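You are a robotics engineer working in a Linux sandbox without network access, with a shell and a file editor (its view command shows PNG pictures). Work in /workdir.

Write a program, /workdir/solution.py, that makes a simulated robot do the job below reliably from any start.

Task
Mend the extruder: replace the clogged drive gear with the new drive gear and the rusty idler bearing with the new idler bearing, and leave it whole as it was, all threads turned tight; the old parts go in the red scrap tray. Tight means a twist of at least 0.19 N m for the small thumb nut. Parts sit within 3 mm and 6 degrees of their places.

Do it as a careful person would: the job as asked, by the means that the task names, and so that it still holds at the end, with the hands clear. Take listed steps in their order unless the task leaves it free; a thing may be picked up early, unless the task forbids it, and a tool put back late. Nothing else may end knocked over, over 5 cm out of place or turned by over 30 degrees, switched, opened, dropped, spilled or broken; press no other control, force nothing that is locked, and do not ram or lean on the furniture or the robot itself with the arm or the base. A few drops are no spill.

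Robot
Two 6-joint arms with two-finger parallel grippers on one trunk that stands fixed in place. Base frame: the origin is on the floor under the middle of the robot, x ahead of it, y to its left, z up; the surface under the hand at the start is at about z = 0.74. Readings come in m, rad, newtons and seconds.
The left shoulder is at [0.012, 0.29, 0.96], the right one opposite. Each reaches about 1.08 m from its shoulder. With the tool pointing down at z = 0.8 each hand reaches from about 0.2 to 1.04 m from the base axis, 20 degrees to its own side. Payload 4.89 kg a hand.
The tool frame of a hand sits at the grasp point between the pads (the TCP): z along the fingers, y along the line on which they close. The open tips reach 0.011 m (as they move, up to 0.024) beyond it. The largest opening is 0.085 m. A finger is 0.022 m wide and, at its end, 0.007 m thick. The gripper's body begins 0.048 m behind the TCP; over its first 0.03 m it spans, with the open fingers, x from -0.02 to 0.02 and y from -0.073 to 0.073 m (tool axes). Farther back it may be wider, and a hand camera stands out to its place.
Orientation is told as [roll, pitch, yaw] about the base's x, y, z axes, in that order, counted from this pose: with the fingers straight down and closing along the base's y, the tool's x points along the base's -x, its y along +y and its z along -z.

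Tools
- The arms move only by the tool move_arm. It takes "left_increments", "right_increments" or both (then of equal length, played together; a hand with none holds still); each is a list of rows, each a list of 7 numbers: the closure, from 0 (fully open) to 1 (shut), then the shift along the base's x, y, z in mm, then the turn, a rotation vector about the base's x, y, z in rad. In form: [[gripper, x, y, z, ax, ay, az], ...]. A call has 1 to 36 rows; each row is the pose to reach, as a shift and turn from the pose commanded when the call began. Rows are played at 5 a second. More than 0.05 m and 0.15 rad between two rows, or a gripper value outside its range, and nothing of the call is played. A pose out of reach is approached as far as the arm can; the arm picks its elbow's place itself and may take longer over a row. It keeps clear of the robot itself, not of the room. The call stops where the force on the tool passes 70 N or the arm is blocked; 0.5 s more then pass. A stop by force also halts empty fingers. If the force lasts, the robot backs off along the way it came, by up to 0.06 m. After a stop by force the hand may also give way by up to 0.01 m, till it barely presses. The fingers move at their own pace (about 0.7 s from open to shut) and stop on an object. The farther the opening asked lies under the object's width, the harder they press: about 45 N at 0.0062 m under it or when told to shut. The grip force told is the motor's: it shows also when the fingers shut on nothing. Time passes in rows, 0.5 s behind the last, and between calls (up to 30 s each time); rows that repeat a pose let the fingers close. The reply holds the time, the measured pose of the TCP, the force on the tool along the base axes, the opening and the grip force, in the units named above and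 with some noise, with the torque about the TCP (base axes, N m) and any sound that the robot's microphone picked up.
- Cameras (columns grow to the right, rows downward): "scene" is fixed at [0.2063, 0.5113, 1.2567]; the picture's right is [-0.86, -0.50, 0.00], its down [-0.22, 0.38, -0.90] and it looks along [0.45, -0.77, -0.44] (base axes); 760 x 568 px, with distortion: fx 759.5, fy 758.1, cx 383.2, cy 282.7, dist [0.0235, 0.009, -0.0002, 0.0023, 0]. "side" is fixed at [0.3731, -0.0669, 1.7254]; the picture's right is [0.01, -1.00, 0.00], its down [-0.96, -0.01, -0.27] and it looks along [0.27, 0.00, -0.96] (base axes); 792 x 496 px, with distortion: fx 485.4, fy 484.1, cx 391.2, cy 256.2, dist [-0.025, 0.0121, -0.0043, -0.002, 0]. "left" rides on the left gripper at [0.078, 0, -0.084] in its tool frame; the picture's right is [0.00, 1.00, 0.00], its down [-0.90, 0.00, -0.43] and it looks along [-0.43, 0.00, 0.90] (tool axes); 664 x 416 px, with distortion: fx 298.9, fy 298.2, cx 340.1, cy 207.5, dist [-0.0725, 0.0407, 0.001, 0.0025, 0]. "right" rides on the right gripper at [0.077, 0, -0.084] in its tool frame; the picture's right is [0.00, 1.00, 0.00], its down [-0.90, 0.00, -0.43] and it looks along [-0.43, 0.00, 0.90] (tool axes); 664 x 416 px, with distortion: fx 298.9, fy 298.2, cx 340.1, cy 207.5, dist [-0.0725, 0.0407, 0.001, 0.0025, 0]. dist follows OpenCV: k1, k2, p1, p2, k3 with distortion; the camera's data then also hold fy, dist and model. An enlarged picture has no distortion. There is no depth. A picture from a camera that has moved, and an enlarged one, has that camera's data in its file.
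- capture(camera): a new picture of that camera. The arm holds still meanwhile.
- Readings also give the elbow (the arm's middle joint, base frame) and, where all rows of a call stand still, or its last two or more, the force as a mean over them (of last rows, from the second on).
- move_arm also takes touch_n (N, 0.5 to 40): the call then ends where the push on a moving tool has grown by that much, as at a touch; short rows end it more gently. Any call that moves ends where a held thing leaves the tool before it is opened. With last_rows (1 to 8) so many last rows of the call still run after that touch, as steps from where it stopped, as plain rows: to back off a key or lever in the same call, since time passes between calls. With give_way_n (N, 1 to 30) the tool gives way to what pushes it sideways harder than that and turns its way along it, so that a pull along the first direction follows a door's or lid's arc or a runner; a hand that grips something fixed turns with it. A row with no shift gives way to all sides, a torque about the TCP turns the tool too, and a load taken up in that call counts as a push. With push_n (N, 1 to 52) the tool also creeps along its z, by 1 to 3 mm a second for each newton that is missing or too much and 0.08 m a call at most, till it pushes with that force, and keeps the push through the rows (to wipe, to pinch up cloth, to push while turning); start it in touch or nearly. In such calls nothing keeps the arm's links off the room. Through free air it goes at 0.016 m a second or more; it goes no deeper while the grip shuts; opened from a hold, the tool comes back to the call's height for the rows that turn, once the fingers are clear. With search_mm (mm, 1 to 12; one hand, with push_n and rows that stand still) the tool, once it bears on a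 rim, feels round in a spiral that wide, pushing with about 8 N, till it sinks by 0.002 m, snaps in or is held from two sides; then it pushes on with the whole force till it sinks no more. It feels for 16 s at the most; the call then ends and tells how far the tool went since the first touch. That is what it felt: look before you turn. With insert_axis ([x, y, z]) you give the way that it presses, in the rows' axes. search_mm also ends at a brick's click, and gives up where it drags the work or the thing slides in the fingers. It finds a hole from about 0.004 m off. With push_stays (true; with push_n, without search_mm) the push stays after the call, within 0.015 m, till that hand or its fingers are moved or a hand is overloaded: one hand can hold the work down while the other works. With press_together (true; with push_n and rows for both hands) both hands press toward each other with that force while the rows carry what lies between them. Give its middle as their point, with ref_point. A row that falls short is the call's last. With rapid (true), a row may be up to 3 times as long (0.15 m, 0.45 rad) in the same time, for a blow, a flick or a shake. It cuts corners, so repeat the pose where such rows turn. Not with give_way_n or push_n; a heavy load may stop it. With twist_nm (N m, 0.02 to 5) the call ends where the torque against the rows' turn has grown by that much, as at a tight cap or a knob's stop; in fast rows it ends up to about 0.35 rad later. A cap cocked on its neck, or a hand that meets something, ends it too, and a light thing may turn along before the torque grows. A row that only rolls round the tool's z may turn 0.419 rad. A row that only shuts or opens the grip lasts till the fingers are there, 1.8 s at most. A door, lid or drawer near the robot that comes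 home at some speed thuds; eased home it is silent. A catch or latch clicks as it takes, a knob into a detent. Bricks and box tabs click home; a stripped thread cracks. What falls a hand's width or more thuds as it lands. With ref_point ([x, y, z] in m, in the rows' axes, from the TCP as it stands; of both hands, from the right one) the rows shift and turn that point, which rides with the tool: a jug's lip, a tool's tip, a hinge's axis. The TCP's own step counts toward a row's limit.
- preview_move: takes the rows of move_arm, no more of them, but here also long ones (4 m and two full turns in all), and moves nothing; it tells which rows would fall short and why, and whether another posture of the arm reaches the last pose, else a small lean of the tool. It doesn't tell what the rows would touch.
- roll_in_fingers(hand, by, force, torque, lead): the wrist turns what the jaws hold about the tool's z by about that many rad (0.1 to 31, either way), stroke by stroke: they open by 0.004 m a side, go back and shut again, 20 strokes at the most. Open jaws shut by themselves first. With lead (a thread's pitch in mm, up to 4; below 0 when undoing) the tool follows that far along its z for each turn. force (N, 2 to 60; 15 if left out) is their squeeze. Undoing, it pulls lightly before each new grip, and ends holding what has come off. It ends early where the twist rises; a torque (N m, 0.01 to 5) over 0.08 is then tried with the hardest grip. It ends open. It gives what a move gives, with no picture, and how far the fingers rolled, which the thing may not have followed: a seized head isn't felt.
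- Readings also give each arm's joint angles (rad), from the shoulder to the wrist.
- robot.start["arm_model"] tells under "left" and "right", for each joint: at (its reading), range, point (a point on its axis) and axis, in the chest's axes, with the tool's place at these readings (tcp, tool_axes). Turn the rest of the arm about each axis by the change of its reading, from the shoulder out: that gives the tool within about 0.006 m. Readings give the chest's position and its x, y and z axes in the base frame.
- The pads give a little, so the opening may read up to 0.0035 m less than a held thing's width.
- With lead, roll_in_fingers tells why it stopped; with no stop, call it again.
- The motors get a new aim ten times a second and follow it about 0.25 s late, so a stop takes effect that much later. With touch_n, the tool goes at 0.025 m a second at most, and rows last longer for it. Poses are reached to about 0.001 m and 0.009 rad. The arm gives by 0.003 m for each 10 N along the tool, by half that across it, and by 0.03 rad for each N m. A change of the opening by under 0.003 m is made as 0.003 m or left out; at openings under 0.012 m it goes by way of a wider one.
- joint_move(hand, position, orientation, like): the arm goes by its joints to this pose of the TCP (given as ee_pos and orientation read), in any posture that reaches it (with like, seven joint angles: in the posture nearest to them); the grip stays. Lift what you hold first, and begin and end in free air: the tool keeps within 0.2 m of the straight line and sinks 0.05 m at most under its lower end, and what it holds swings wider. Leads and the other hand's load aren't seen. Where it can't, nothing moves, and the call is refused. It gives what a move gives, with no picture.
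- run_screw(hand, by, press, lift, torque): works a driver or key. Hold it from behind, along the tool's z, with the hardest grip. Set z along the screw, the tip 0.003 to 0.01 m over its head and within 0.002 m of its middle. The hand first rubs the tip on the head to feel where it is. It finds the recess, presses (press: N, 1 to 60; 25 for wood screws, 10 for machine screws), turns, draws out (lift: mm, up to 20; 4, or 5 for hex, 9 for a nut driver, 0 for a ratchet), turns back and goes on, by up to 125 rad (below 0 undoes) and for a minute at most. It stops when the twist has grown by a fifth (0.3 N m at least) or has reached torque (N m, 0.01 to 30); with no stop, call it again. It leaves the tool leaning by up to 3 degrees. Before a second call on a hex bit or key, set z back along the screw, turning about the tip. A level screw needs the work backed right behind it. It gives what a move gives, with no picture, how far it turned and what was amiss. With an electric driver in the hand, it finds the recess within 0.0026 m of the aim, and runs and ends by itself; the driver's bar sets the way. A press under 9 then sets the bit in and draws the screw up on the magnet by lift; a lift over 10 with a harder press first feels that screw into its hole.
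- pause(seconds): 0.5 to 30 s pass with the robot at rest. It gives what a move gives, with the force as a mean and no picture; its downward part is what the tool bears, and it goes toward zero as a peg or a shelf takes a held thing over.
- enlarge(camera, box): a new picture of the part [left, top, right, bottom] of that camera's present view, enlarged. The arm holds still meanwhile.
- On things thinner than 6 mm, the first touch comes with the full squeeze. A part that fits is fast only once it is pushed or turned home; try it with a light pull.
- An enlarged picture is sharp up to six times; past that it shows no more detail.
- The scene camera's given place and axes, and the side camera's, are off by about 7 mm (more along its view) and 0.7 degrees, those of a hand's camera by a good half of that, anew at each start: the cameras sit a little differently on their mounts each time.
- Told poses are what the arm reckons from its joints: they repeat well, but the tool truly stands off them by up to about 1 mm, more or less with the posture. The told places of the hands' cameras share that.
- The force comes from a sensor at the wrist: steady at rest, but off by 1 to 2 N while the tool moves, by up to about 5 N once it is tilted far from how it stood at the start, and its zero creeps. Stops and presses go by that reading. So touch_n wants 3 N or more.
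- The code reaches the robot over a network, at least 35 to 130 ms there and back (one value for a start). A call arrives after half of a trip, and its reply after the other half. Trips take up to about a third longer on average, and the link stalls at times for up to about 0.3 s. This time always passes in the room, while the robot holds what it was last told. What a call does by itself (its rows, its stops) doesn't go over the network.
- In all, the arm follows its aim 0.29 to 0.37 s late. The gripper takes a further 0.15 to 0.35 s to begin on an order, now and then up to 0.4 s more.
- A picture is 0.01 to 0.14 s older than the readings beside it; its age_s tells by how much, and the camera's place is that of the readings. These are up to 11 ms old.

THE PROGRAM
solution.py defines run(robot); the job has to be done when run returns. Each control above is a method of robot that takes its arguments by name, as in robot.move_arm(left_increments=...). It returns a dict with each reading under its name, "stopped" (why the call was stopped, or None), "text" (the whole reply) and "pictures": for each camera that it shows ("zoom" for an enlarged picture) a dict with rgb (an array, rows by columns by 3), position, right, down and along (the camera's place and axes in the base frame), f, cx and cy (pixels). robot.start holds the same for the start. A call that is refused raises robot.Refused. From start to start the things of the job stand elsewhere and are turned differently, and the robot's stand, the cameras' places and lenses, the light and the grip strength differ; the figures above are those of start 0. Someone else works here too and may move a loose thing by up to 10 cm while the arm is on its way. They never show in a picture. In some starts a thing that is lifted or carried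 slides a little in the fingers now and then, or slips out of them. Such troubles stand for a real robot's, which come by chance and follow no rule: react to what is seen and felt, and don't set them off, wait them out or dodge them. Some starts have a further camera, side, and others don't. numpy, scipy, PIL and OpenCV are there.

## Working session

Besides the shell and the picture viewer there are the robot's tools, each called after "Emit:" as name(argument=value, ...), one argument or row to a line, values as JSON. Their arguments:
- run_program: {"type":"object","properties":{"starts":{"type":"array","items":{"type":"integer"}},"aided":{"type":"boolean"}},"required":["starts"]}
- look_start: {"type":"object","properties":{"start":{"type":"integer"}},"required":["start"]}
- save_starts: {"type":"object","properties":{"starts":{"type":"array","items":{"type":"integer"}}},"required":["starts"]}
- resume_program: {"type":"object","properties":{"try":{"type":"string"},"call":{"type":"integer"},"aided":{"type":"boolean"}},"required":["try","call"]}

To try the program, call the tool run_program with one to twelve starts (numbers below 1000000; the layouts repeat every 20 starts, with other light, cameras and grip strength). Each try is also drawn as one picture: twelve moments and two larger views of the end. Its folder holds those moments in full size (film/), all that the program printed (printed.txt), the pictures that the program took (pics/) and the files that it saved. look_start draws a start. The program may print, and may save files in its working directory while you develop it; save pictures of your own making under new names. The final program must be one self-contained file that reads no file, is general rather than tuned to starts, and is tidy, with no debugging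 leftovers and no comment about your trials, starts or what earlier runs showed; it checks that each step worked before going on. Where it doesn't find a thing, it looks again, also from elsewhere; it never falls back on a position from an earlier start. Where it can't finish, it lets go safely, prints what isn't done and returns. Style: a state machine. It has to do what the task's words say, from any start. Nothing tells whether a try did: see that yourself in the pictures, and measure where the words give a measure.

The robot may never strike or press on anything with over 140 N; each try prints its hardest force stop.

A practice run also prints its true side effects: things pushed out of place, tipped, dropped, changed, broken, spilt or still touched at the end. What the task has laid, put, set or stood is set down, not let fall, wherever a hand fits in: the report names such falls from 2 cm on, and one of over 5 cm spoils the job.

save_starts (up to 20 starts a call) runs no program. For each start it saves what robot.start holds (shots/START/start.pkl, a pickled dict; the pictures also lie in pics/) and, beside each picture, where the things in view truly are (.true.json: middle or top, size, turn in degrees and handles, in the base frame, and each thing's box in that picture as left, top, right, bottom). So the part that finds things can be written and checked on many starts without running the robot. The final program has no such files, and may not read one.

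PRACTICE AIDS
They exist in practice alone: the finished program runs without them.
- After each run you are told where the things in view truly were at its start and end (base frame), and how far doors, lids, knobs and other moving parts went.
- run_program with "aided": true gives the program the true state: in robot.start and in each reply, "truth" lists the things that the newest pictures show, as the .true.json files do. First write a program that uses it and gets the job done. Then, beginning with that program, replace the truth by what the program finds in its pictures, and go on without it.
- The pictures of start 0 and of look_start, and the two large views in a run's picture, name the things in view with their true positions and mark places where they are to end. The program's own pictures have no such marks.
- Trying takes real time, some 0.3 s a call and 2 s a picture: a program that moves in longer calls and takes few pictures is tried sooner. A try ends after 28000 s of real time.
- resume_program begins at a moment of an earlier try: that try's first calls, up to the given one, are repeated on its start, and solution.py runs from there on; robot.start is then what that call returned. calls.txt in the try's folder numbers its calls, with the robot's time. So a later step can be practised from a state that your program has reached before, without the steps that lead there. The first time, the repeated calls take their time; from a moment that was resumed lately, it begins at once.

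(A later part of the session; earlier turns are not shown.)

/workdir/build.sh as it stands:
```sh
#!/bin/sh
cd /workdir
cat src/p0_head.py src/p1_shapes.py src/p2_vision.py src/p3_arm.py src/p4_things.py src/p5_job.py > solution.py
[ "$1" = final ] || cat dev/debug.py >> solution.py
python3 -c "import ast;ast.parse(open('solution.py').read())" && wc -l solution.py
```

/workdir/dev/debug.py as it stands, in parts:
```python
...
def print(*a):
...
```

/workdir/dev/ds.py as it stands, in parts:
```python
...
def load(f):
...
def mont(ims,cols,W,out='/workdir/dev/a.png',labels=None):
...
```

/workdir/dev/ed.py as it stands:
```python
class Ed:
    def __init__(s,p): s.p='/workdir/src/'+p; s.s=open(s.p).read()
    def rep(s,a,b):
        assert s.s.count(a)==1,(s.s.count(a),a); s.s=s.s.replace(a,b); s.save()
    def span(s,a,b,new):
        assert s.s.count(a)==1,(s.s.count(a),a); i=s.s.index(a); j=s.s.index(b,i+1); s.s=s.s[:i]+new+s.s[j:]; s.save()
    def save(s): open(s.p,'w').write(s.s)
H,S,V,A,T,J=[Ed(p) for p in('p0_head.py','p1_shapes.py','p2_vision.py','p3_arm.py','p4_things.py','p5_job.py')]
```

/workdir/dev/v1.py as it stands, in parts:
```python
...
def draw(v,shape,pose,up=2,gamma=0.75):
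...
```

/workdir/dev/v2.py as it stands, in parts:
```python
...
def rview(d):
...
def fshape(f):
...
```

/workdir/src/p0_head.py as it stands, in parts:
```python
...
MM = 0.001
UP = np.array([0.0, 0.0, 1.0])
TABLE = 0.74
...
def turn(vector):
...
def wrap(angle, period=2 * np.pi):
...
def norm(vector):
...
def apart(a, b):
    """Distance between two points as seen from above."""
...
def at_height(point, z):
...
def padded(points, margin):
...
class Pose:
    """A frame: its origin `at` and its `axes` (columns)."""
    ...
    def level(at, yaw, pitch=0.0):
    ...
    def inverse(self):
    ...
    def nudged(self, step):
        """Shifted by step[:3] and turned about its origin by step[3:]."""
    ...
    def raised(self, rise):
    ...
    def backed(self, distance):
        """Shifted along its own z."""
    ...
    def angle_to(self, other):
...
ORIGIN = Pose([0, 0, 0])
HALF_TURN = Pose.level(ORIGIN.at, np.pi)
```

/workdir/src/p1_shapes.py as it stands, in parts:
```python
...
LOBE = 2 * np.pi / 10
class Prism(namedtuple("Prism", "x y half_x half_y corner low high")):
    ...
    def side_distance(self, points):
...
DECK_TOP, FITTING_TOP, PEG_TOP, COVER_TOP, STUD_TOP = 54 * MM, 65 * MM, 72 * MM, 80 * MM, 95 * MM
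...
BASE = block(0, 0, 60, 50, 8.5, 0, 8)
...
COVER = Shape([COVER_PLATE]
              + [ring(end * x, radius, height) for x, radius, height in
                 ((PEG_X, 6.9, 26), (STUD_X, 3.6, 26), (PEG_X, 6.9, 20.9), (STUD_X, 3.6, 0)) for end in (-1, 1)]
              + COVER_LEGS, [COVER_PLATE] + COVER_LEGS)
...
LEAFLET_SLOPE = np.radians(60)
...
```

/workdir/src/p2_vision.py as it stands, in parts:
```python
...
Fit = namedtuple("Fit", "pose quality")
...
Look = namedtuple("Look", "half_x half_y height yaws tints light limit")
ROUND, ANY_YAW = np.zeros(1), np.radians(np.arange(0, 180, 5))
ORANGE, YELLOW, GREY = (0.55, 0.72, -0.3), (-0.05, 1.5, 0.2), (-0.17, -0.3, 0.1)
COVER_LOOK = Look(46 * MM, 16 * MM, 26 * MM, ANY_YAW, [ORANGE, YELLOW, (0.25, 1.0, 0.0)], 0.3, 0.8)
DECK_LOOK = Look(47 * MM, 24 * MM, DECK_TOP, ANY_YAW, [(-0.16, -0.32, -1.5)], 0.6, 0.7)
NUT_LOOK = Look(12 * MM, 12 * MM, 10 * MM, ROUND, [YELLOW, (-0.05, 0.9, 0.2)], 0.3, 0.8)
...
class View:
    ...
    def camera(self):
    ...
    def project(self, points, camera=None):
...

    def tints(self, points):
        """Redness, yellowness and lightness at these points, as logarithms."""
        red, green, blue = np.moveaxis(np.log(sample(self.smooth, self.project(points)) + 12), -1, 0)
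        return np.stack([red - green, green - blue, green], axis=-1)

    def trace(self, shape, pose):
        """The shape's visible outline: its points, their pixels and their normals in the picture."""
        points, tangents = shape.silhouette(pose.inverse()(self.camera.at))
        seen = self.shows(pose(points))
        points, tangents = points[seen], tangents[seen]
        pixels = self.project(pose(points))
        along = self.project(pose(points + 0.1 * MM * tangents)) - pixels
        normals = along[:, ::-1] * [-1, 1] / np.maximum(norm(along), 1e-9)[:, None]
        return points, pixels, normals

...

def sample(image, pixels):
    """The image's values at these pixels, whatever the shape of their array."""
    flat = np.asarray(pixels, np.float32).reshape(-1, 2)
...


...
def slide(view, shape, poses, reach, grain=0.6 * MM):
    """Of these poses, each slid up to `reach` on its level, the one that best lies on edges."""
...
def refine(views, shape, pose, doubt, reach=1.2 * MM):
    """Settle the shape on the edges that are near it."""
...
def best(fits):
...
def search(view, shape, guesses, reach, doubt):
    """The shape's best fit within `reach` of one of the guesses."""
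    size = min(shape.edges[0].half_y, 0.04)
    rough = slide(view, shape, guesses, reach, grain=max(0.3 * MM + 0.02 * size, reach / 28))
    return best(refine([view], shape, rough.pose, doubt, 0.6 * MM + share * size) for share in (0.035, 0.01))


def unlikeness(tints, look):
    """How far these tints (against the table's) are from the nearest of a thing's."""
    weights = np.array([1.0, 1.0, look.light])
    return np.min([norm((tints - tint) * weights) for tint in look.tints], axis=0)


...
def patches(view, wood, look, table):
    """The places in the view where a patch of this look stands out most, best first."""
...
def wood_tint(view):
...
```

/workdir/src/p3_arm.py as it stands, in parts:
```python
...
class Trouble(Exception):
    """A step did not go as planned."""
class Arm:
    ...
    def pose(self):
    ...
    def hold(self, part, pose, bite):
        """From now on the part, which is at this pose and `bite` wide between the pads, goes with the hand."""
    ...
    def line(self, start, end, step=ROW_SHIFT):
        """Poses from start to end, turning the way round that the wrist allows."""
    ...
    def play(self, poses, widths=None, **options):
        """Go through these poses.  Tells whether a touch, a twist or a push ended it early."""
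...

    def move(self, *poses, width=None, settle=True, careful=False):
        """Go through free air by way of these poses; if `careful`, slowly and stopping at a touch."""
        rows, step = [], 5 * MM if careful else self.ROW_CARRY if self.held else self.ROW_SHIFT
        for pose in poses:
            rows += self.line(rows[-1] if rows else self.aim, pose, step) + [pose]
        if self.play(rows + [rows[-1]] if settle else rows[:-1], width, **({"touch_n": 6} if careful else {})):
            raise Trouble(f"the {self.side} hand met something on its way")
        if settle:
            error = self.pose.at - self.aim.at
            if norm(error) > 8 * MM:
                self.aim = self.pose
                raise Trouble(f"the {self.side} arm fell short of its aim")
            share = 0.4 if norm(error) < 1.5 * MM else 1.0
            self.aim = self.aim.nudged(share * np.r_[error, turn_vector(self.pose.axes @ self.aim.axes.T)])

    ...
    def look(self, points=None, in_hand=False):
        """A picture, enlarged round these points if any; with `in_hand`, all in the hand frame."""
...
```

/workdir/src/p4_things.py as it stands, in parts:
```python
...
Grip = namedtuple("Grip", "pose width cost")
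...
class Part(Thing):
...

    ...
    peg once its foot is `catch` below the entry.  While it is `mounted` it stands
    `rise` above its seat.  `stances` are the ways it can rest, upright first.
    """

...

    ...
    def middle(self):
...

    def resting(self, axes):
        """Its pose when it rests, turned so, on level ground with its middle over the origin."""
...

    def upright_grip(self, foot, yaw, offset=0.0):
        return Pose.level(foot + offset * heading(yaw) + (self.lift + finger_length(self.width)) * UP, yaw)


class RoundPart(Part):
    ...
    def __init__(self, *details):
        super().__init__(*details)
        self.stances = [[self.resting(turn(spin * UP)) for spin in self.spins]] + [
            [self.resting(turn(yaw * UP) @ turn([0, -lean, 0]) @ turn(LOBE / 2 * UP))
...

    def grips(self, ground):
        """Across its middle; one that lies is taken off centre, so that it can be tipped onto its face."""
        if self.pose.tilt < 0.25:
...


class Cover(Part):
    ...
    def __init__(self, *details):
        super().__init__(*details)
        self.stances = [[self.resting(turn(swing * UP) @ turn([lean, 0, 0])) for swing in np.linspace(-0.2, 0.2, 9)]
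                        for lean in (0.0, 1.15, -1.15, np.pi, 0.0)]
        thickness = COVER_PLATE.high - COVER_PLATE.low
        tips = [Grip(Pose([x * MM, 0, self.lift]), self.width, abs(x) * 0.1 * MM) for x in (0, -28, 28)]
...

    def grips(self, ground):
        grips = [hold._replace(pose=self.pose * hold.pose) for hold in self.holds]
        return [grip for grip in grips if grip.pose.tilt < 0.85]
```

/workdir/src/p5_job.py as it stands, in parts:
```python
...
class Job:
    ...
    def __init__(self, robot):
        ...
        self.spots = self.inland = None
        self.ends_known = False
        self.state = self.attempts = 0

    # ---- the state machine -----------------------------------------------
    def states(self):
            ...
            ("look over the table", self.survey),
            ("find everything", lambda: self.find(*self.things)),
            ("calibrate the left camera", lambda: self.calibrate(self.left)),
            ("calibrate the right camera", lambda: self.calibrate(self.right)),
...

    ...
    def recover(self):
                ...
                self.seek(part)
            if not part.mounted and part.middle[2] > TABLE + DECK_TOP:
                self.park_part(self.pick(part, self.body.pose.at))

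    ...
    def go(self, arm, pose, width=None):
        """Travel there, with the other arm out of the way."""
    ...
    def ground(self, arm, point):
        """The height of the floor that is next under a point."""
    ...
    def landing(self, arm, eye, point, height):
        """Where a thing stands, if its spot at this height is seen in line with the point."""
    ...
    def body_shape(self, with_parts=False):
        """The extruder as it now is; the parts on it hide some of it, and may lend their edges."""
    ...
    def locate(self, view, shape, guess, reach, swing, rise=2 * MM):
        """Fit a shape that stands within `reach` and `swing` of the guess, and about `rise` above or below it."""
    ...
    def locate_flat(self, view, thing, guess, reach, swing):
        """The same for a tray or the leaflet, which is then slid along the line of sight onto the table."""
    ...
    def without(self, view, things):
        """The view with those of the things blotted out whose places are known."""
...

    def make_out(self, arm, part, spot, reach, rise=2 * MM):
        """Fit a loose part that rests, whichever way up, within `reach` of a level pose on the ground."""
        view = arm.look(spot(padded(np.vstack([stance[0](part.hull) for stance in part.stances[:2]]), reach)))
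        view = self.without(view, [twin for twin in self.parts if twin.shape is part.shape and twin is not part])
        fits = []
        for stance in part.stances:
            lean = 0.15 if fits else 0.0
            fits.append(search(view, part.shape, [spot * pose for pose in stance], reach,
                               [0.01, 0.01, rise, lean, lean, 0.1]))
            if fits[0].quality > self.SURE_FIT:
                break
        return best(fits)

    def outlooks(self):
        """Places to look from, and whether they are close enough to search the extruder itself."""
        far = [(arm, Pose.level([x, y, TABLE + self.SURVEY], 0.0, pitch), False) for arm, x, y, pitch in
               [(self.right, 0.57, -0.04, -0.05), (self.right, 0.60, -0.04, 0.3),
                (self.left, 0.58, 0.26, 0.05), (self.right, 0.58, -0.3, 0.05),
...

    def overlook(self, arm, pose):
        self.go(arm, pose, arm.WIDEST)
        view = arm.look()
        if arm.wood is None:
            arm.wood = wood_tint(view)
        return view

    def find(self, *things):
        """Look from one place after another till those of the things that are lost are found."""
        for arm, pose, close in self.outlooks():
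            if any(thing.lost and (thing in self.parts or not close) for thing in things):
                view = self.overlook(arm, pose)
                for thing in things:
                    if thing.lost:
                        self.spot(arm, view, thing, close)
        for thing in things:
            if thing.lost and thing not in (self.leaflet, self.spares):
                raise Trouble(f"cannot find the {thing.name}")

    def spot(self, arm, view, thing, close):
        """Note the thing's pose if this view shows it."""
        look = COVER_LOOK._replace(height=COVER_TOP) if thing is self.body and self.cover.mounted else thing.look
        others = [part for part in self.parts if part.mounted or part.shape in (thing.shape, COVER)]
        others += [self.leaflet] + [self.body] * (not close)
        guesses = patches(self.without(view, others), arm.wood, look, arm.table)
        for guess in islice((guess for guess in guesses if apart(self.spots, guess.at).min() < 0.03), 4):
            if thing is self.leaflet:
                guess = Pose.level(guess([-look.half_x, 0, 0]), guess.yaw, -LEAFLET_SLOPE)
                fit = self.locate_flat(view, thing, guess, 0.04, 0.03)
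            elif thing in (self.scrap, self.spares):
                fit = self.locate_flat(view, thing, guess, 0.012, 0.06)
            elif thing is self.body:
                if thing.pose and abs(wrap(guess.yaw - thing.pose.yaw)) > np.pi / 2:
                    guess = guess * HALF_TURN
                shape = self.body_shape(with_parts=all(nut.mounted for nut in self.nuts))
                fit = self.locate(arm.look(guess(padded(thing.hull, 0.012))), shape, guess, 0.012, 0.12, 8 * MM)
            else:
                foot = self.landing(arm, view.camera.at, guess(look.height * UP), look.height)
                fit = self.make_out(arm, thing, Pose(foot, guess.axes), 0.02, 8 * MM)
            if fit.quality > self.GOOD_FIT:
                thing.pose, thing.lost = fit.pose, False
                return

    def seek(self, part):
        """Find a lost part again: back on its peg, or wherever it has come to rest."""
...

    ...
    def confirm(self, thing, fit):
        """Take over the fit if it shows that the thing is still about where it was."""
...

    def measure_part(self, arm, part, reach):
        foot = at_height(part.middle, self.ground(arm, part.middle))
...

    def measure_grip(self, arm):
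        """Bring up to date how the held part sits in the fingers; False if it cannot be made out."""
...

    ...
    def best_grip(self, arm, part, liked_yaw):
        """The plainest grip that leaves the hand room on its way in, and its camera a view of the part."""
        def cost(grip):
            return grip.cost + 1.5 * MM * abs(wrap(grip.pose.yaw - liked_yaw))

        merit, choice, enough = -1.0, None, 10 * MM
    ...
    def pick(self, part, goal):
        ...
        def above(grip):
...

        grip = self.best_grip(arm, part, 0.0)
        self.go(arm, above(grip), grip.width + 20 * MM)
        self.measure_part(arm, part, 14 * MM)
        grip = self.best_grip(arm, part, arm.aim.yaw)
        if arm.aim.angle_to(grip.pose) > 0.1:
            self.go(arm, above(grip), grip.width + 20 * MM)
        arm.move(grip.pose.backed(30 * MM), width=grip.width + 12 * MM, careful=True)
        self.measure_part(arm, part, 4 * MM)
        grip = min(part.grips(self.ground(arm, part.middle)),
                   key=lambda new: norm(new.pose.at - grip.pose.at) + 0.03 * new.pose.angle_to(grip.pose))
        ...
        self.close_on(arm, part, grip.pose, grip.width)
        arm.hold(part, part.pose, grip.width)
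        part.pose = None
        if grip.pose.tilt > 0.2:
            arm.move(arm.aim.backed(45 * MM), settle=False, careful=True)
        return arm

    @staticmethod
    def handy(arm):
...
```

```bash
cd /workdir; grep -A5 "pic #77" runs/025_start201/log.txt | cut -c1-130; cat > dev/q3.py <<'EOF'
import sys; sys.argv=sys.argv[:1]
exec(open('/workdir/dev/v2.py').read())
D=load('/workdir/runs/025_start201/data.pkl'); d=D[77]; v=rview(d); sh=fshape(d['fits'][0])
g=Pose.level([.54192,-.10922,.74],np.radians(-35.6))
f=refine([v],sh,g,[.01,.01,0,0,0,.1],.6*MM); print(f.quality,f.pose.at,np.degrees(f.pose.yaw))
for gr in (1.1,.8,.6):
  for dy in (0,.5,1):
    r=slide(v,sh,[g.nudged(np.r_[0,0,0,0,0,np.radians(dy)])],6*MM,gr*MM); print(gr,dy,r.quality,r.pose.at)
mont([draw(v,sh,f.pose),draw(v,sh,Pose(*d['fits'][0][3:5]))],2,800)
EOF
python3 dev/q3.py
```

```text
[413] pic #77 enlarge [146, 101, 478, 309]
    fit locate<measure_body<visit BODY q 0.4 [543.15, -109.92, 740.0] rpy [0.0, 0.0, -35.3]
    fit locate<measure_body<visit BODY q 0.39 [543.25, -109.87, 740.0] rpy [0.0, 0.0, -35.5]
    fit locate<measure_body<visit BODY q 0.4 [543.13, -109.91, 740.0] rpy [0.0, 0.0, -35.3]
    fit locate<measure_body<visit BODY q 0.4 [543.12, -109.97, 740.0] rpy [0.0, 0.0, -35.3]
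[414] pic #78 enlarge [273, 183, 394, 259]
0.7945524896981838 [ 0.54187025 -0.10883727  0.74      ] -35.6045047667309
1.1 0 0.6270869436370309 [ 0.54252 -0.10972  0.74   ]
1.1 0.5 0.6207738185812021 [ 0.54252 -0.10972  0.74   ]
1.1 1 0.6063949240570089 [ 0.54252 -0.10972  0.74   ]
0.8 0 0.5981604785831732 [ 0.54232 -0.10962  0.74   ]
0.8 0.5 0.5925646377590882 [ 0.54232 -0.10882  0.74   ]
0.8 1 0.5637259770986931 [ 0.54232 -0.10882  0.74   ]
0.6 0 0.5567506797056397 [ 0.54192 -0.10862  0.74   ]
0.6 0.5 0.5438995831365827 [ 0.54192 -0.10862  0.74   ]
0.6 1 0.4881025174853488 [ 0.54192 -0.10862  0.74   ]
```

View /workdir/dev/a.png

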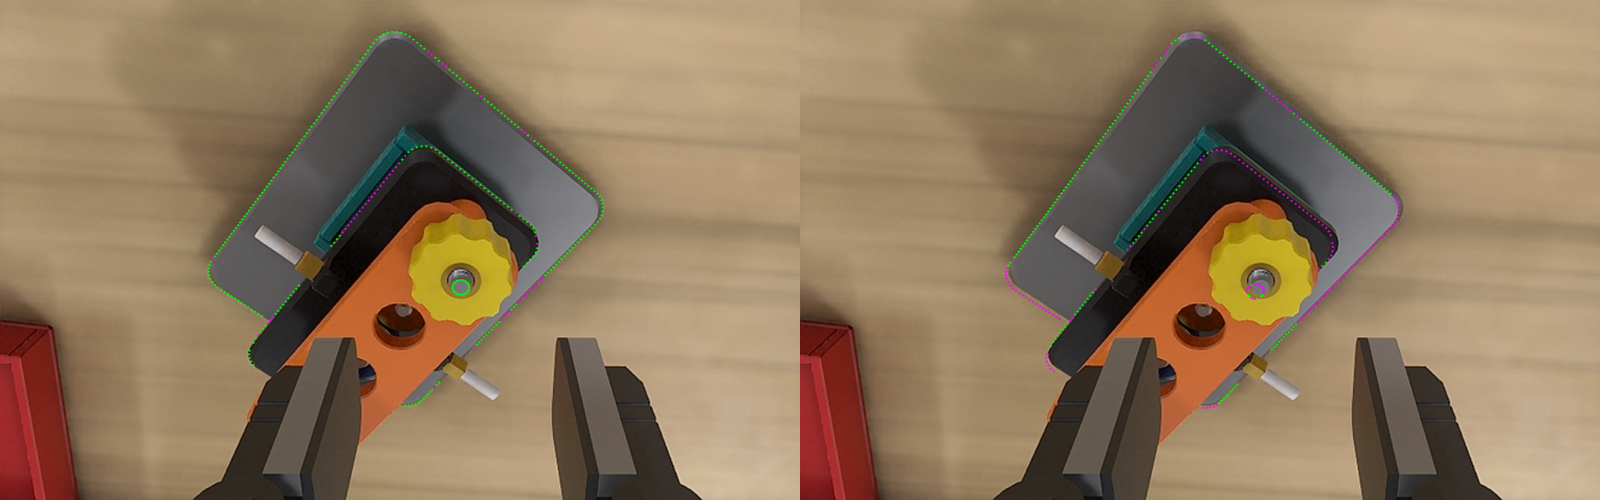

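```bash
cd /workdir; cat > dev/q4.py <<'EOF'
import sys,time; sys.argv=sys.argv[:1]
exec(open('/workdir/dev/v2.py').read())
def s0(view,shape,guesses,reach,doubt): return search(view,shape,guesses,reach,doubt)
def s1(view,shape,guesses,reach,doubt):
    size=min(shape.edges[0].half_y,.04); grain=max(.3*MM+.02*size,reach/28)
    rough=slide(view,shape,guesses,reach,grain).pose
    first=refine([view],shape,rough,doubt,.6*MM+.035*size)
    fine=slide(view,shape,[first.pose],2*grain,grain/3).pose
    return best([first,refine([view],shape,fine,doubt,.6*MM)])
def s2(view,shape,guesses,reach,doubt):
    size=min(shape.edges[0].half_y,.04); grain=max(.3*MM+.02*size,reach/28)
    rough=slide(view,shape,guesses,reach,grain).pose
    first=refine([view],shape,rough,doubt,.6*MM+.035*size)
    fine=slide(view,shape,[first.pose*Pose.level([0,0,0],y) for y in(0,-.01,.01)],2*grain,grain/3).pose
    return best([first,refine([view],shape,fine,doubt,.6*MM)])
rng=np.random.default_rng(0); R=[]; tt=np.zeros(3)
for run in sorted(glob.glob('/workdir/runs/02[45]*')):
    D=load(run+'/data.pkl')
    for i,d in enumerate(D):
        if not d['fits'] or 'measure_body' not in d['fits'][0][6] or (i%2==0 and i!=77): continue
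        f=max(d['fits'],key=lambda f:f[5]); v=rview(d); sh=fshape(f); res=[]
        for k in range(2):
            g=Pose(f[3],f[4]).nudged(np.r_[rng.uniform(-2,2,2)*MM,0,0,0,rng.uniform(-.03,.03)])
            gs=[g.nudged(np.r_[0,0,0,y*UP]) for y in np.linspace(-.05,.05,5)]
            for n,s in enumerate((s0,s1,s2)):
                t=time.time(); res.append(s(v,sh,gs,6*MM,[.01,.01,0,0,0,.1])); tt[n]+=time.time()-t
        b=best(res); e=np.array([norm(r.pose.at-b.pose.at)/MM for r in res]).reshape(-1,3); R+=list(e)
        if e.max()>.35 or b.quality<.6: print(run[-12:],i,round(b.quality,2),e.round(2).tolist(),np.round([r.quality for r in res],2))
R=np.array(R); print(len(R),(R>.35).sum(0),(R>.7).sum(0),tt/len(R))
EOF
python3 dev/q4.py
```

```text
025_start201 65 0.76 [[1.45, 0.0, 0.0], [0.0, 0.0, 0.0]] [0.32 0.75 0.75 0.75 0.76 0.76]
025_start201 77 0.8 [[1.66, 0.0, 0.0], [1.68, 0.0, 0.0]] [0.4  0.79 0.79 0.4  0.8  0.8 ]
025_start201 79 0.84 [[1.75, 0.0, 0.0], [1.7, 0.0, 0.0]] [0.43 0.84 0.84 0.43 0.83 0.83]
240 [5 0 0] [5 0 0] [0.17039565 0.2065635  0.21747508]
```

```bash
cd /workdir; cat > dev/q5.py <<'EOF'
import sys,time; sys.argv=sys.argv[:1]
exec(open('/workdir/dev/v2.py').read())
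D=load('/workdir/runs/025_start209/data.pkl')[:85]
print(D[34]['truth']['extruder cover'] if 'extruder cover' in D[34]['truth'] else D[34]['truth'])
def tinted(view,wood,look):
    red,green,blue=np.moveaxis(np.log(view.smooth+12),-1,0)
    u=unlikeness(np.stack([red-green,green-blue,green],-1)-wood,look)
    v=copy(view); v.rgb=v.smooth=np.dstack([100*np.clip(2-2.5*u/look.limit,0,1)]*3).astype(np.float32); return v
L=Look(46*MM,16*MM,26*MM,ANY_YAW,[ORANGE],0.15,0.8)
ims=[]
for i in (20,27,29,30,34,35,39,40,44,45,49,50):
    d=D[i]; v=rview(d); ims+=[v.rgb.astype(np.uint8),(2.5*tinted(v,d['wood'],L).rgb).astype(np.uint8)]
mont(ims,6,260)
pickle.dump(D,open('/workdir/dev/d209.pkl','wb'))
EOF
python3 dev/q5.py
```

```text
[{'name': 'extruder body', 'centre': [0.634, 0.014, 0.787], 'size': [0.12, 0.1, 0.095], 'yaw': -139.0, 'tilt': 0, 'foot_top_z': [0.74, 0.835]}, {'name': 'new drive gear', 'centre': [0.626, 0.23, 0.751], 'size': [0.018, 0.018, 0.014], 'yaw': -22.0, 'tilt': 0, 'foot_top_z': [0.744, 0.758]}, {'name': 'new idler bearing', 'centre': [0.463, 0.048, 0.745], 'size': [0.022, 0.022, 0.01], 'yaw': -83.0, 'tilt': 0, 'foot_top_z': [0.74, 0.75]}, {'name': 'extruder cover', 'centre': [0.604, -0.01, 0.795], 'size': [0.092, 0.032, 0.026], 'yaw': -128.0, 'tilt': 43, 'foot_top_z': [0.754, 0.836]}, {'name': 'small thumb nut', 'centre': [0.56, -0.127, 0.746], 'size': [0.025, 0.025, 0.012], 'yaw': 86.0, 'tilt': 0, 'foot_top_z': [0.74, 0.752]}, {'name': 'small thumb nut', 'centre': [0.501, -0.052, 0.746], 'size': [0.025, 0.025, 0.012], 'yaw': 83.0, 'tilt': 0, 'foot_top_z': [0.74, 0.752]}, {'name': 'clogged drive gear', 'centre': [0.643, 0.021, 0.801], 'size': [0.018, 0.018, 0.014], 'yaw': -139.0, 'tilt': 0, 'foot_top_z': [0.794, 0.808]}, {'name': 'rusty idler bearing', 'centre':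 [0.626, 0.007, 0.801], 'size': [0.022, 0.022, 0.01], 'yaw': -139.0, 'tilt': 0, 'foot_top_z': [0.796, 0.806]}, {'name': 'red scrap tray', 'top': [0.66, -0.27, 0.744], 'size': [0.128, 0.098], 'yaw': -99.0}, {'name': 'leaflet', 'centre': [0.931, 0.0, 0.873], 'size': [0.42, 0.193, 0.265], 'yaw': -97.0, 'tilt': 0, 'foot_top_z': [0.74, 1.005]}, {'name': 'scrap tray', 'centre': [0.66, -0.27, 0.752], 'size': [0.14, 0.11, 0.024], 'yaw': -99.0, 'tilt': 0, 'foot_top_z': [0.74, 0.764]}, {'name': 'extruder spares tray', 'centre': [0.688, 0.247, 0.744], 'size': [0.2, 0.16, 0.009], 'yaw': -77.0, 'tilt': 0, 'foot_top_z': [0.74, 0.749]}]Traceback (most recent call last):
  File "/workdir/dev/q5.py", line 12, in <module>
    d=D[i]; v=rview(d); ims+=[v.rgb.astype(np.uint8),(2.5*tinted(v,d['wood'],L).rgb).astype(np.uint8)]
                                                          ~~~~~~^^^^^^^^^^^^^^^
  File "/workdir/dev/q5.py", line 7, in tinted
    u=unlikeness(np.stack([red-green,green-blue,green],-1)-wood,look)
                 ~~~~~~~~~~~~~~~~~~~~~~~~~~~~~~~~~~~~~~~~~^~~~~
TypeError: unsupported operand type(s) for -: 'float' and 'NoneType'
```

View /workdir/dev/a.png

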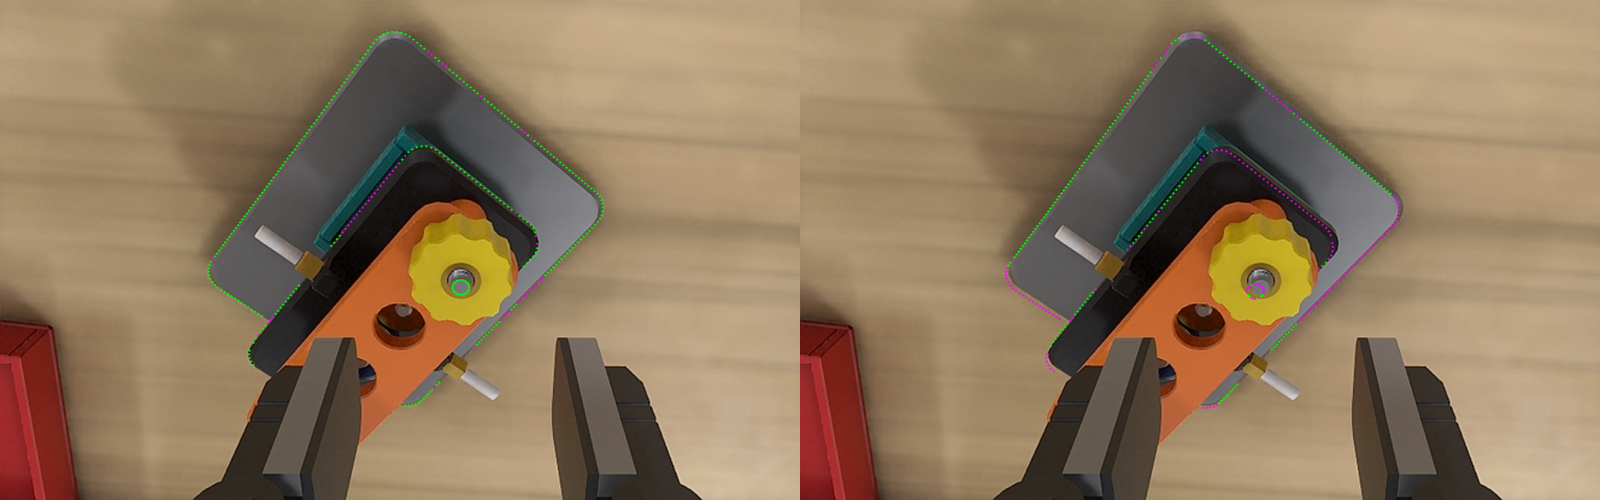

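```bash
cd /workdir; cat dev/ds.py; python3 - <<'EOF'
import pickle
D=pickle.load(open('/workdir/runs/025_start209/data.pkl','rb'))
print([(i,d['hand'][0],d['wood'] is None) for i,d in enumerate(D[:70]) if d['wood'] is None])
EOF
```

```text
import pickle,glob,cv2,numpy as np
def load(f):
    D=pickle.load(open(f,'rb'))
    for d in D:
        d['pic']['rgb']=cv2.imdecode(d['pic'].pop('png'),1)
    return D
def sets(): return {int(f.split('start')[1].split('/')[0]):f for f in sorted(glob.glob('/workdir/runs/01[789]_*/data.pkl'))}
def mont(ims,cols,W,out='/workdir/dev/a.png',labels=None):
    o=[]
    for i,im in enumerate(ims):
        H=int(W*ims[0].shape[0]/ims[0].shape[1])
        im=cv2.resize(np.ascontiguousarray(im[...,::-1]),(W,H),interpolation=cv2.INTER_AREA)
        if labels: cv2.putText(im,str(labels[i]),(3,12),0,.45,(255,0,255),1)
        o.append(im)
    while len(o)%cols: o.append(np.zeros_like(o[0]))
    cv2.imwrite(out,np.vstack([np.hstack(o[i:i+cols]) for i in range(0,len(o),cols)]))
[(0, 'r', True), (6, 'l', True), (7, 'l', True), (8, 'l', True), (9, 'l', True), (50, 'l', True)]
```

```bash
cd /workdir; sed -i "s/^print(D\[34\].*//; s/(20,27,29,30,34,35,39,40,44,45,49,50)/(20,27,29,30,34,35,39,40,44,45,48,49)/" dev/q5.py; python3 dev/q5.py
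```

```text
(no output)
```

View /workdir/dev/a.png

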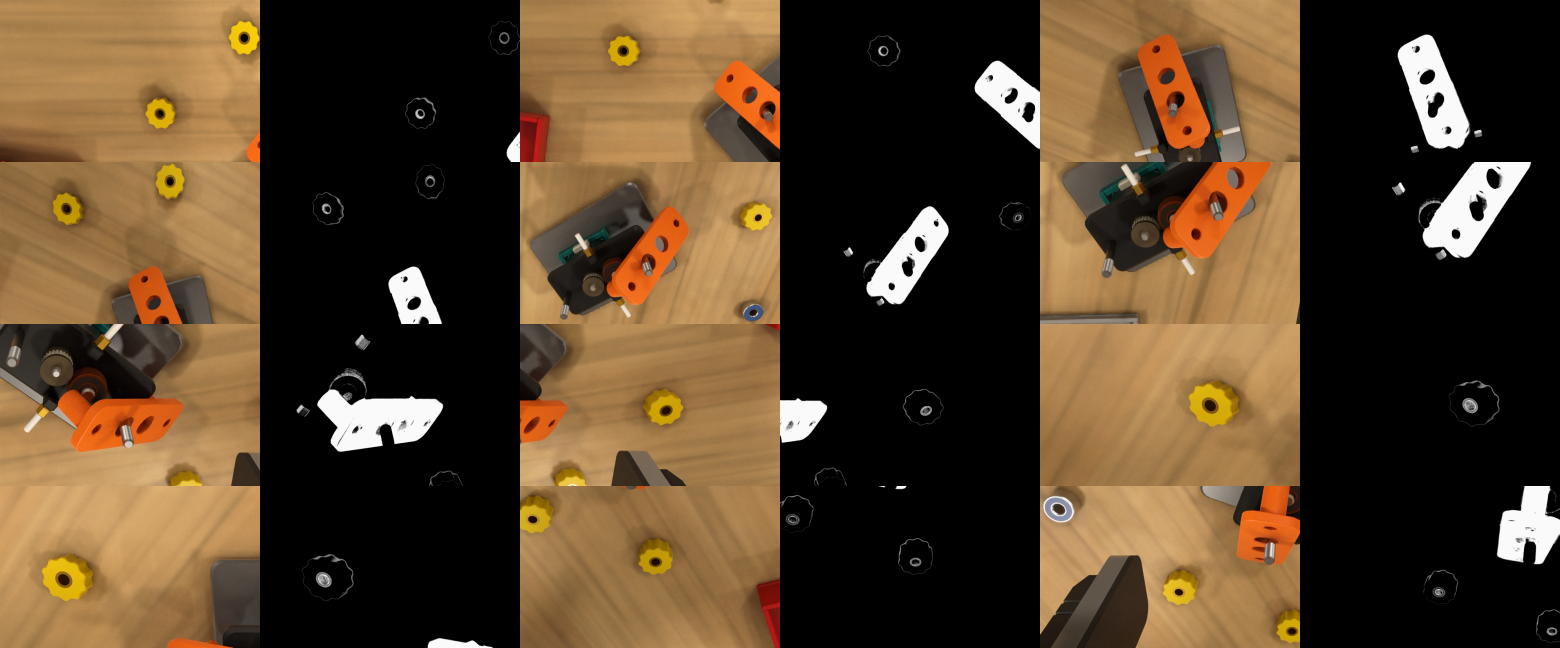

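```bash
cd /workdir; cat > dev/q5.py <<'EOF'
import sys,time; sys.argv=sys.argv[:1]
exec(open('/workdir/dev/v2.py').read())
D=pickle.load(open('/workdir/dev/d209.pkl','rb'))
def tinted(view,wood,look):
    red,green,blue=np.moveaxis(np.log(view.smooth+12),-1,0)
    u=unlikeness(np.stack([red-green,green-blue,green],-1)-wood,look)
    v=copy(view); v.rgb=v.smooth=np.dstack([100*np.clip(2-2.5*u/look.limit,0,1)]*3).astype(np.float32); return v
L=Look(46*MM,16*MM,26*MM,ANY_YAW,[ORANGE],0.15,0.8)
FREE=[.02,.02,.02,.3,.3,.3]
def tumble(view,wood,guess):
    tv=tinted(view,wood,L); fits=[]
    for pitch,roll in product((-.6,0,.6),np.arange(8)*np.pi/4):
        p=guess*Pose(ORIGIN.at,turn([0,pitch,0])@turn([roll,0,0]))*Pose(-13*MM*UP)
        for r in (12*MM,5*MM): p=refine([tv],COVER,p,FREE,r).pose
        fits.append(refine([view],COVER,p,FREE,1.5*MM))
    return sorted(fits,key=lambda f:-f.quality)
ims=[]
for full,i in ((28,29),(33,34),(38,39),(28,28),(33,33),(38,38),(43,43),(47,47)):
    d=D[full]; v0=rview(d); t=time.time()
    g=[g for g in islice(patches(v0,d['wood'],L,d['table']),4)]
    g=min(g,key=lambda g:apart(g.at,[.604,-.01])); eye=v0.camera.at; pt=g(L.height*UP)
    at=eye+(pt-eye)*(.74+.04-eye[2])/(pt[2]-eye[2])
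    v=rview(D[i]); F=tumble(v,d['wood'],Pose(at,g.axes)); f=F[0]
    print(i,np.round(at*1e3),np.round([x.quality for x in F[:5]],2),np.round(f.pose(13*MM*UP)*1e3,1),np.round(Rotation.from_matrix(f.pose.axes).as_euler('xyz',degrees=True)),round(time.time()-t,1))
    ims.append(draw(v,COVER,f.pose))
mont(ims,4,400)
EOF
python3 dev/q5.py
```

```text
29 [614.  -8. 780.] [0.73 0.73 0.27 0.26 0.24] [604.4 -10.4 795.1] [ -0. -43.  52.] 5.7
34 [598.  -4. 780.] [0.73 0.71 0.7  0.7  0.25] [604.7 -10.7 794.7] [ -0. -43.  52.] 5.4
39 [591.  -3. 780.] [0.76 0.39 0.2  0.17 0.17] [603.1 -10.5 792.6] [ -0. -42.  53.] 5.0
28 [614.  -8. 780.] [0.86 0.86 0.41 0.33 0.32] [604.1 -10.7 795.8] [  0. -43.  52.] 3.5
33 [598.  -4. 780.] [0.79 0.79 0.78 0.78 0.38] [605.1 -10.8 794.8] [ -0. -43.  52.] 4.9
38 [591.  -3. 780.] [0.89 0.89 0.34 0.33 0.33] [603.7 -10.4 792.6] [  0. -43.  52.] 4.9
43 [582. -38. 780.] [0.21 0.17 0.14 0.13 0.12] [593.5 -21.2 783.8] [-13. -55.  71.] 4.5
47 [603. -19. 780.] [0.61 0.25 0.25 0.21 0.2 ] [604.2 -10.9 794.3] [ -0. -43.  52.] 4.7
```

View /workdir/dev/a.png

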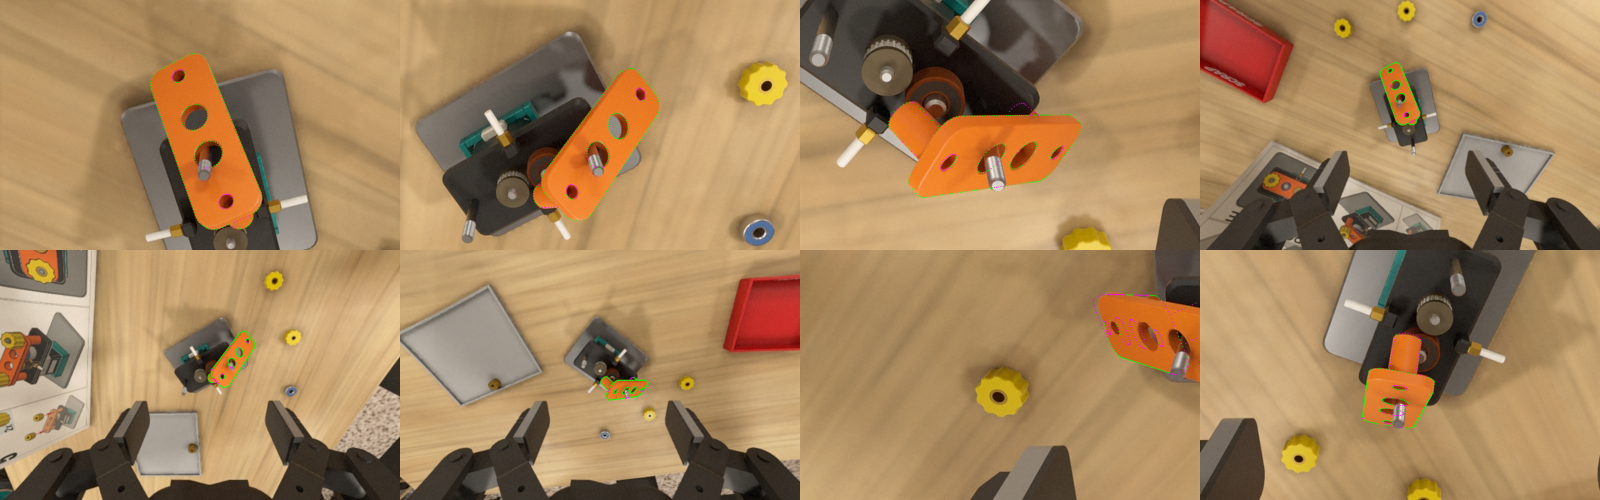

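```bash
cd /workdir; python3 - <<'EOF'
exec(open('/workdir/dev/ed.py').read())
V.rep('''COVER_LOOK = Look(46 * MM, 16 * MM, 26 * MM, ANY_YAW, [ORANGE, YELLOW, (0.25, 1.0, 0.0)], 0.3, 0.8)
''','''COVER_LOOK = Look(46 * MM, 16 * MM, 20 * MM, ANY_YAW, [ORANGE], 0.15, 0.8)
CLOSED_LOOK = Look(46 * MM, 16 * MM, COVER_TOP, ANY_YAW, [ORANGE, YELLOW, (0.25, 1.0, 0.0)], 0.3, 0.8)
''')
V.span("    def tints(self, points):","    def trace(",'''    def tints(self, points):
        return tints_of(sample(self.smooth, self.project(points)))

    def stencil(self, wood, look):
        """The same view in black and white: white where it has the tint of this look."""
        view = copy(self)
        likeness = np.clip(2 - 2.5 * unlikeness(tints_of(self.smooth) - wood, look) / look.limit, 0, 1)
        view.rgb = view.smooth = np.dstack([100 * likeness] * 3).astype(np.float32)
        return view

''')
V.rep('''def sample(image, pixels):''','''def tints_of(rgb):
    """Redness, yellowness and lightness, as logarithms."""
    red, green, blue = np.moveaxis(np.log(rgb + 12), -1, 0)
    return np.stack([red - green, green - blue, green], axis=-1)


def sample(image, pixels):''')
V.span("    rough = slide(view, shape, guesses, reach, grain=","\n\ndef unlikeness",'''    grain = max(0.3 * MM + 0.02 * size, reach / 28)
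    rough = refine([view], shape, slide(view, shape, guesses, reach, grain).pose, doubt, 0.6 * MM + 0.035 * size)
    fine = refine([view], shape, slide(view, shape, [rough.pose], 2 * grain, grain / 3).pose, doubt, 0.6 * MM)
    return best([rough, fine])
''')
A.span("    def move(self, *poses","        if settle:\n            error",'''    def move(self, *poses, width=None, settle=True, careful=False):
        """Go through free air by way of these poses; if `careful`, slowly and stopping at a touch.

        Where there are several poses, the fingers wait with their new width till the first is reached.
        """
        rows, widths, step = [], [], 5 * MM if careful else self.ROW_CARRY if self.held else self.ROW_SHIFT
        for pose in poses:
            waiting = width is None or (len(poses) > 1 and not rows)
            rows += self.line(rows[-1] if rows else self.aim, pose, step) + [pose]
            widths += [self.width if waiting else width] * (len(rows) - len(widths))
        rows = rows + rows[-1:] if settle else rows[:-1]
        if self.play(rows, (widths + widths[-1:])[:len(rows)], **({"touch_n": 6} if careful else {})):
            raise Trouble(f"the {self.side} hand met something on its way")
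''')
T.rep('''    `rise` above its seat.  `stances` are the ways it can rest, upright first.
''','''    `rise` above its seat.
''')
T.rep('''    def upright_grip(''','''    def fits(self, view, wood, spot, reach, rise):
        """Fits of it near a level pose on the ground: standing, as it was last seen, and any way up."""
        standing = [spot * Pose.level(ORIGIN.at, yaw) for yaw in self.swings]
        yield search(view, self.shape, standing, reach, [0.01, 0.01, rise, 0, 0, 0.1])
        if not self.lost:
            yield search(view, self.shape, [self.pose], reach, [0.01, 0.01, 4 * MM, 0.15, 0.15, 0.1])
        yield best(self.fallen_fits(view, wood, spot, reach, rise))

    def upright_grip(''')
T.span("    def resting(self, axes):","    def fits(",'')
T.span('''        self.stances = [[self.resting(turn(spin''','''    def grips(self, ground):
        """Across''','''        self.swings = self.spins

    def fallen_fits(self, view, wood, spot, reach, rise):
        for lean in (np.pi / 2, 1.2, 0.8, 0.4):
            axes = turn([0, -lean, 0]) @ turn(LOBE / 2 * UP)
            resting = Pose(-at_height(axes @ self.centre, (self.hull @ axes[2]).min()), axes)
            guesses = [Pose.level(spot.at, yaw) * resting for yaw in np.radians(np.arange(0, 360, 15))]
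            yield search(view, self.shape, guesses, reach, [0.01, 0.01, rise, 0.15, 0.15, 0.1])

''')
T.span('''        self.stances = [[self.resting(turn(swing''','''        thickness =''','''        self.swings = np.linspace(-0.2, 0.2, 9)
''')
T.span('''    def grips(self, ground):
        grips = [hold''','''        return [grip for grip in grips if''','''    def fallen_fits(self, view, wood, spot, reach, rise):
        """It can hang or lean in any way, so it is first fitted to the outline of its colour alone."""
        stencil, doubt = view.stencil(wood, self.look), [0.02] * 3 + [0.3] * 3
        for pitch, roll in product((-0.6, 0.0, 0.6), np.arange(8) * np.pi / 4):
            pose = spot * Pose(self.centre, turn([0, pitch, 0]) @ turn([roll, 0, 0])) * Pose(-self.centre)
            for stride in (12 * MM, 5 * MM):
                pose = refine([stencil], self.shape, pose, doubt, stride).pose
            yield refine([view], self.shape, pose, doubt, 1.5 * MM)

    def grips(self, ground):
        grips = [Grip(self.pose * hold.pose * Pose(-18 * MM * UP, turn([0, pitch, 0])).backed(18 * MM), hold.width,
                      hold.cost + 10 * MM * abs(pitch)) for hold in self.holds for pitch in (0.0, -0.6, 0.6)]
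''')
J.span("    def make_out(self","    def outlooks(",'''    def make_out(self, arm, part, spot, reach, rise=2 * MM):
        """Fit a loose part that rests, whichever way up, within `reach` of a level pose on the ground."""
        points = spot(part.hull) if part.lost else part.pose(part.hull)
        view = arm.look(padded(np.vstack([points, points + 10 * MM * UP]), reach))
        view = self.without(view, [twin for twin in self.parts if twin.shape is part.shape and twin is not part])
        return self.surest(part.fits(view, arm.wood, spot, reach, rise))

    def surest(self, fits):
        """The first of these fits that is sure, or else the best."""
        found = Fit(None, -1.0)
        for fit in fits:
            found = best([found, fit])
            if found.quality > self.SURE_FIT:
                break
        return found

''')
J.span("    def find(self, *things):","    def seek(",'''    def find(self, *things):
        """Look from one place after another, and be ever less choosy, till the lost ones of the things are found."""
        fits = dict.fromkeys(things, Fit(None, 0.0))
        for number, (arm, pose, close) in enumerate(self.outlooks()):
            wanted = [thing for thing in things if thing.lost and (thing in self.parts or not close)]
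            view = self.overlook(arm, pose) if wanted else None
            for thing in wanted:
                fits[thing] = best([fits[thing], self.surest(self.sightings(arm, view, thing, close))])
                if fits[thing].quality > max(self.SURE_FIT - 0.03 * number, self.GOOD_FIT):
                    thing.pose, thing.lost = fits[thing].pose, False
        for thing in things:
            if thing.lost and thing not in (self.leaflet, self.spares):
                raise Trouble(f"cannot find the {thing.name}")

    def sightings(self, arm, view, thing, close):
        """Fits of the thing at those places on the table where this view shows its tint."""
        look = CLOSED_LOOK if thing is self.body and self.cover.mounted else thing.look
        others = [part for part in self.parts if part.mounted or part.shape in (thing.shape, COVER)]
        others += [self.leaflet] + [self.body] * (not close)
        guesses = patches(self.without(view, others), arm.wood, look, arm.table)
        for guess in islice((guess for guess in guesses if apart(self.spots, guess.at).min() < 0.03), 4):
            if thing is self.leaflet:
                guess = Pose.level(guess([-look.half_x, 0, 0]), guess.yaw, -LEAFLET_SLOPE)
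                yield self.locate_flat(view, thing, guess, 0.04, 0.03)
            elif thing in (self.scrap, self.spares):
                yield self.locate_flat(view, thing, guess, 0.012, 0.06)
            elif thing is self.body:
                if thing.pose and abs(wrap(guess.yaw - thing.pose.yaw)) > np.pi / 2:
                    guess = guess * HALF_TURN
                shape = self.body_shape(with_parts=all(nut.mounted for nut in self.nuts))
                yield self.locate(arm.look(guess(padded(thing.hull, 0.012))), shape, guess, 0.012, 0.12, 8 * MM)
            else:
                foot = self.landing(arm, view.camera.at, guess(look.height * UP), look.height)
                yield self.make_out(arm, thing, Pose(foot, guess.axes), 0.02, 8 * MM)

''')
J.rep('''            ("find everything", lambda: self.find(*self.things)),
''','''            ("find the leaflet, whose drawings look like the parts", lambda: self.find(self.leaflet)),
            ("find the extruder, the trays and the new parts", lambda: self.find(*self.things[1:])),
''')
J.span("    def measure_part(self","    def measure_grip(",'''    def look_at_part(self, arm, part, reach):
        foot = at_height(part.middle, self.ground(arm, part.middle))
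        return self.make_out(arm, part, Pose.level(foot, np.arctan2(*part.pose.axes[1::-1, 0])), reach)

    def measure_part(self, arm, part, reach):
        self.confirm(part, self.look_at_part(arm, part, reach))

    def measure_neighbours(self, arm, part):
        for other in self.parts:
            if other is not part and not (other.mounted or other.lost) and (
                    apart(other.pose(other.hull), part.middle).min() < 0.05):
                other.pose = best([Fit(other.pose, self.GOOD_FIT), self.look_at_part(arm, other, 20 * MM)]).pose

''')
J.rep('''        """The plainest grip that leaves the hand room on its way in, and its camera a view of the part."""
        def cost(grip):
            return grip.cost + 1.5 * MM * abs(wrap(grip.pose.yaw - liked_yaw))
''','''        """The plainest grip that has not failed and leaves the hand room on its way in, and its camera a view."""
        def cost(grip):
            failures = sum(max(0.0, 1 - pose.angle_to(grip.pose) / 1.2 - norm(pose.at - grip.pose.at) / 0.04)
                           for pose in self.failed_grips)
            return grip.cost + 1.5 * MM * abs(wrap(grip.pose.yaw - liked_yaw)) + 8 * MM * failures
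''')
J.span('''        grip = self.best_grip(arm, part, 0.0)''','''        if arm.aim.angle_to(grip.pose) > 0.1''','''        grip = self.best_grip(arm, part, 0.0)
        self.failed_grips.append(grip.pose)
        self.go(arm, above(grip), grip.width + 20 * MM)
        self.measure_part(arm, part, 14 * MM)
        self.measure_neighbours(arm, part)
        self.failed_grips.pop()
        grip = self.best_grip(arm, part, arm.aim.yaw)
        self.failed_grips.append(grip.pose)
''')
J.span('''        arm.hold(part, part.pose, grip.width)
        part.pose = None''','''        return arm

    @staticmethod''','''        arm.hold(part, part.pose, grip.width)
        perched, part.pose = part.middle[2] > arm.table + 0.035, None
        if perched or grip.pose.tilt > 0.2:
            arm.move(arm.aim.raised(45 * MM) if perched else arm.aim.backed(45 * MM), settle=False, careful=True)
        self.failed_grips.clear()
''')
J.rep('''        self.ends_known = False
''','''        self.ends_known = False
        self.failed_grips = []
''')
J.rep('''            if not part.mounted and part.middle[2] > TABLE + DECK_TOP:
''','''            if not part.mounted and BASE.side_distance((self.body.pose.inverse() * part.pose)(part.hull)).min() < 0:
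''')
J.rep('''        view = arm.look()
        if arm.wood is None:
            arm.wood = wood_tint(view)
        return view
''','''        view = arm.look()
        if arm.wood is None:
            arm.wood = wood_tint(view)
        return view
''')
EOF
./build.sh; python3 dev/names.py | grep -v "unused local"; grep -n "wood" src/p5_job.py
```

```text
1768 solution.py
unused globals set()
unused attrs set()
unknown attrs {'y', 'half_x', 'low', 'x', 'corner', 'half_y', 'high', '_replace'}
long [859]
250:        return self.surest(part.fits(view, arm.wood, spot, reach, rise))
278:        if arm.wood is None:
279:            arm.wood = wood_tint(view)
301:        guesses = patches(self.without(view, others), arm.wood, look, arm.table)
664:        self.spots, self.inland = table_top(views, self.right.wood)
```

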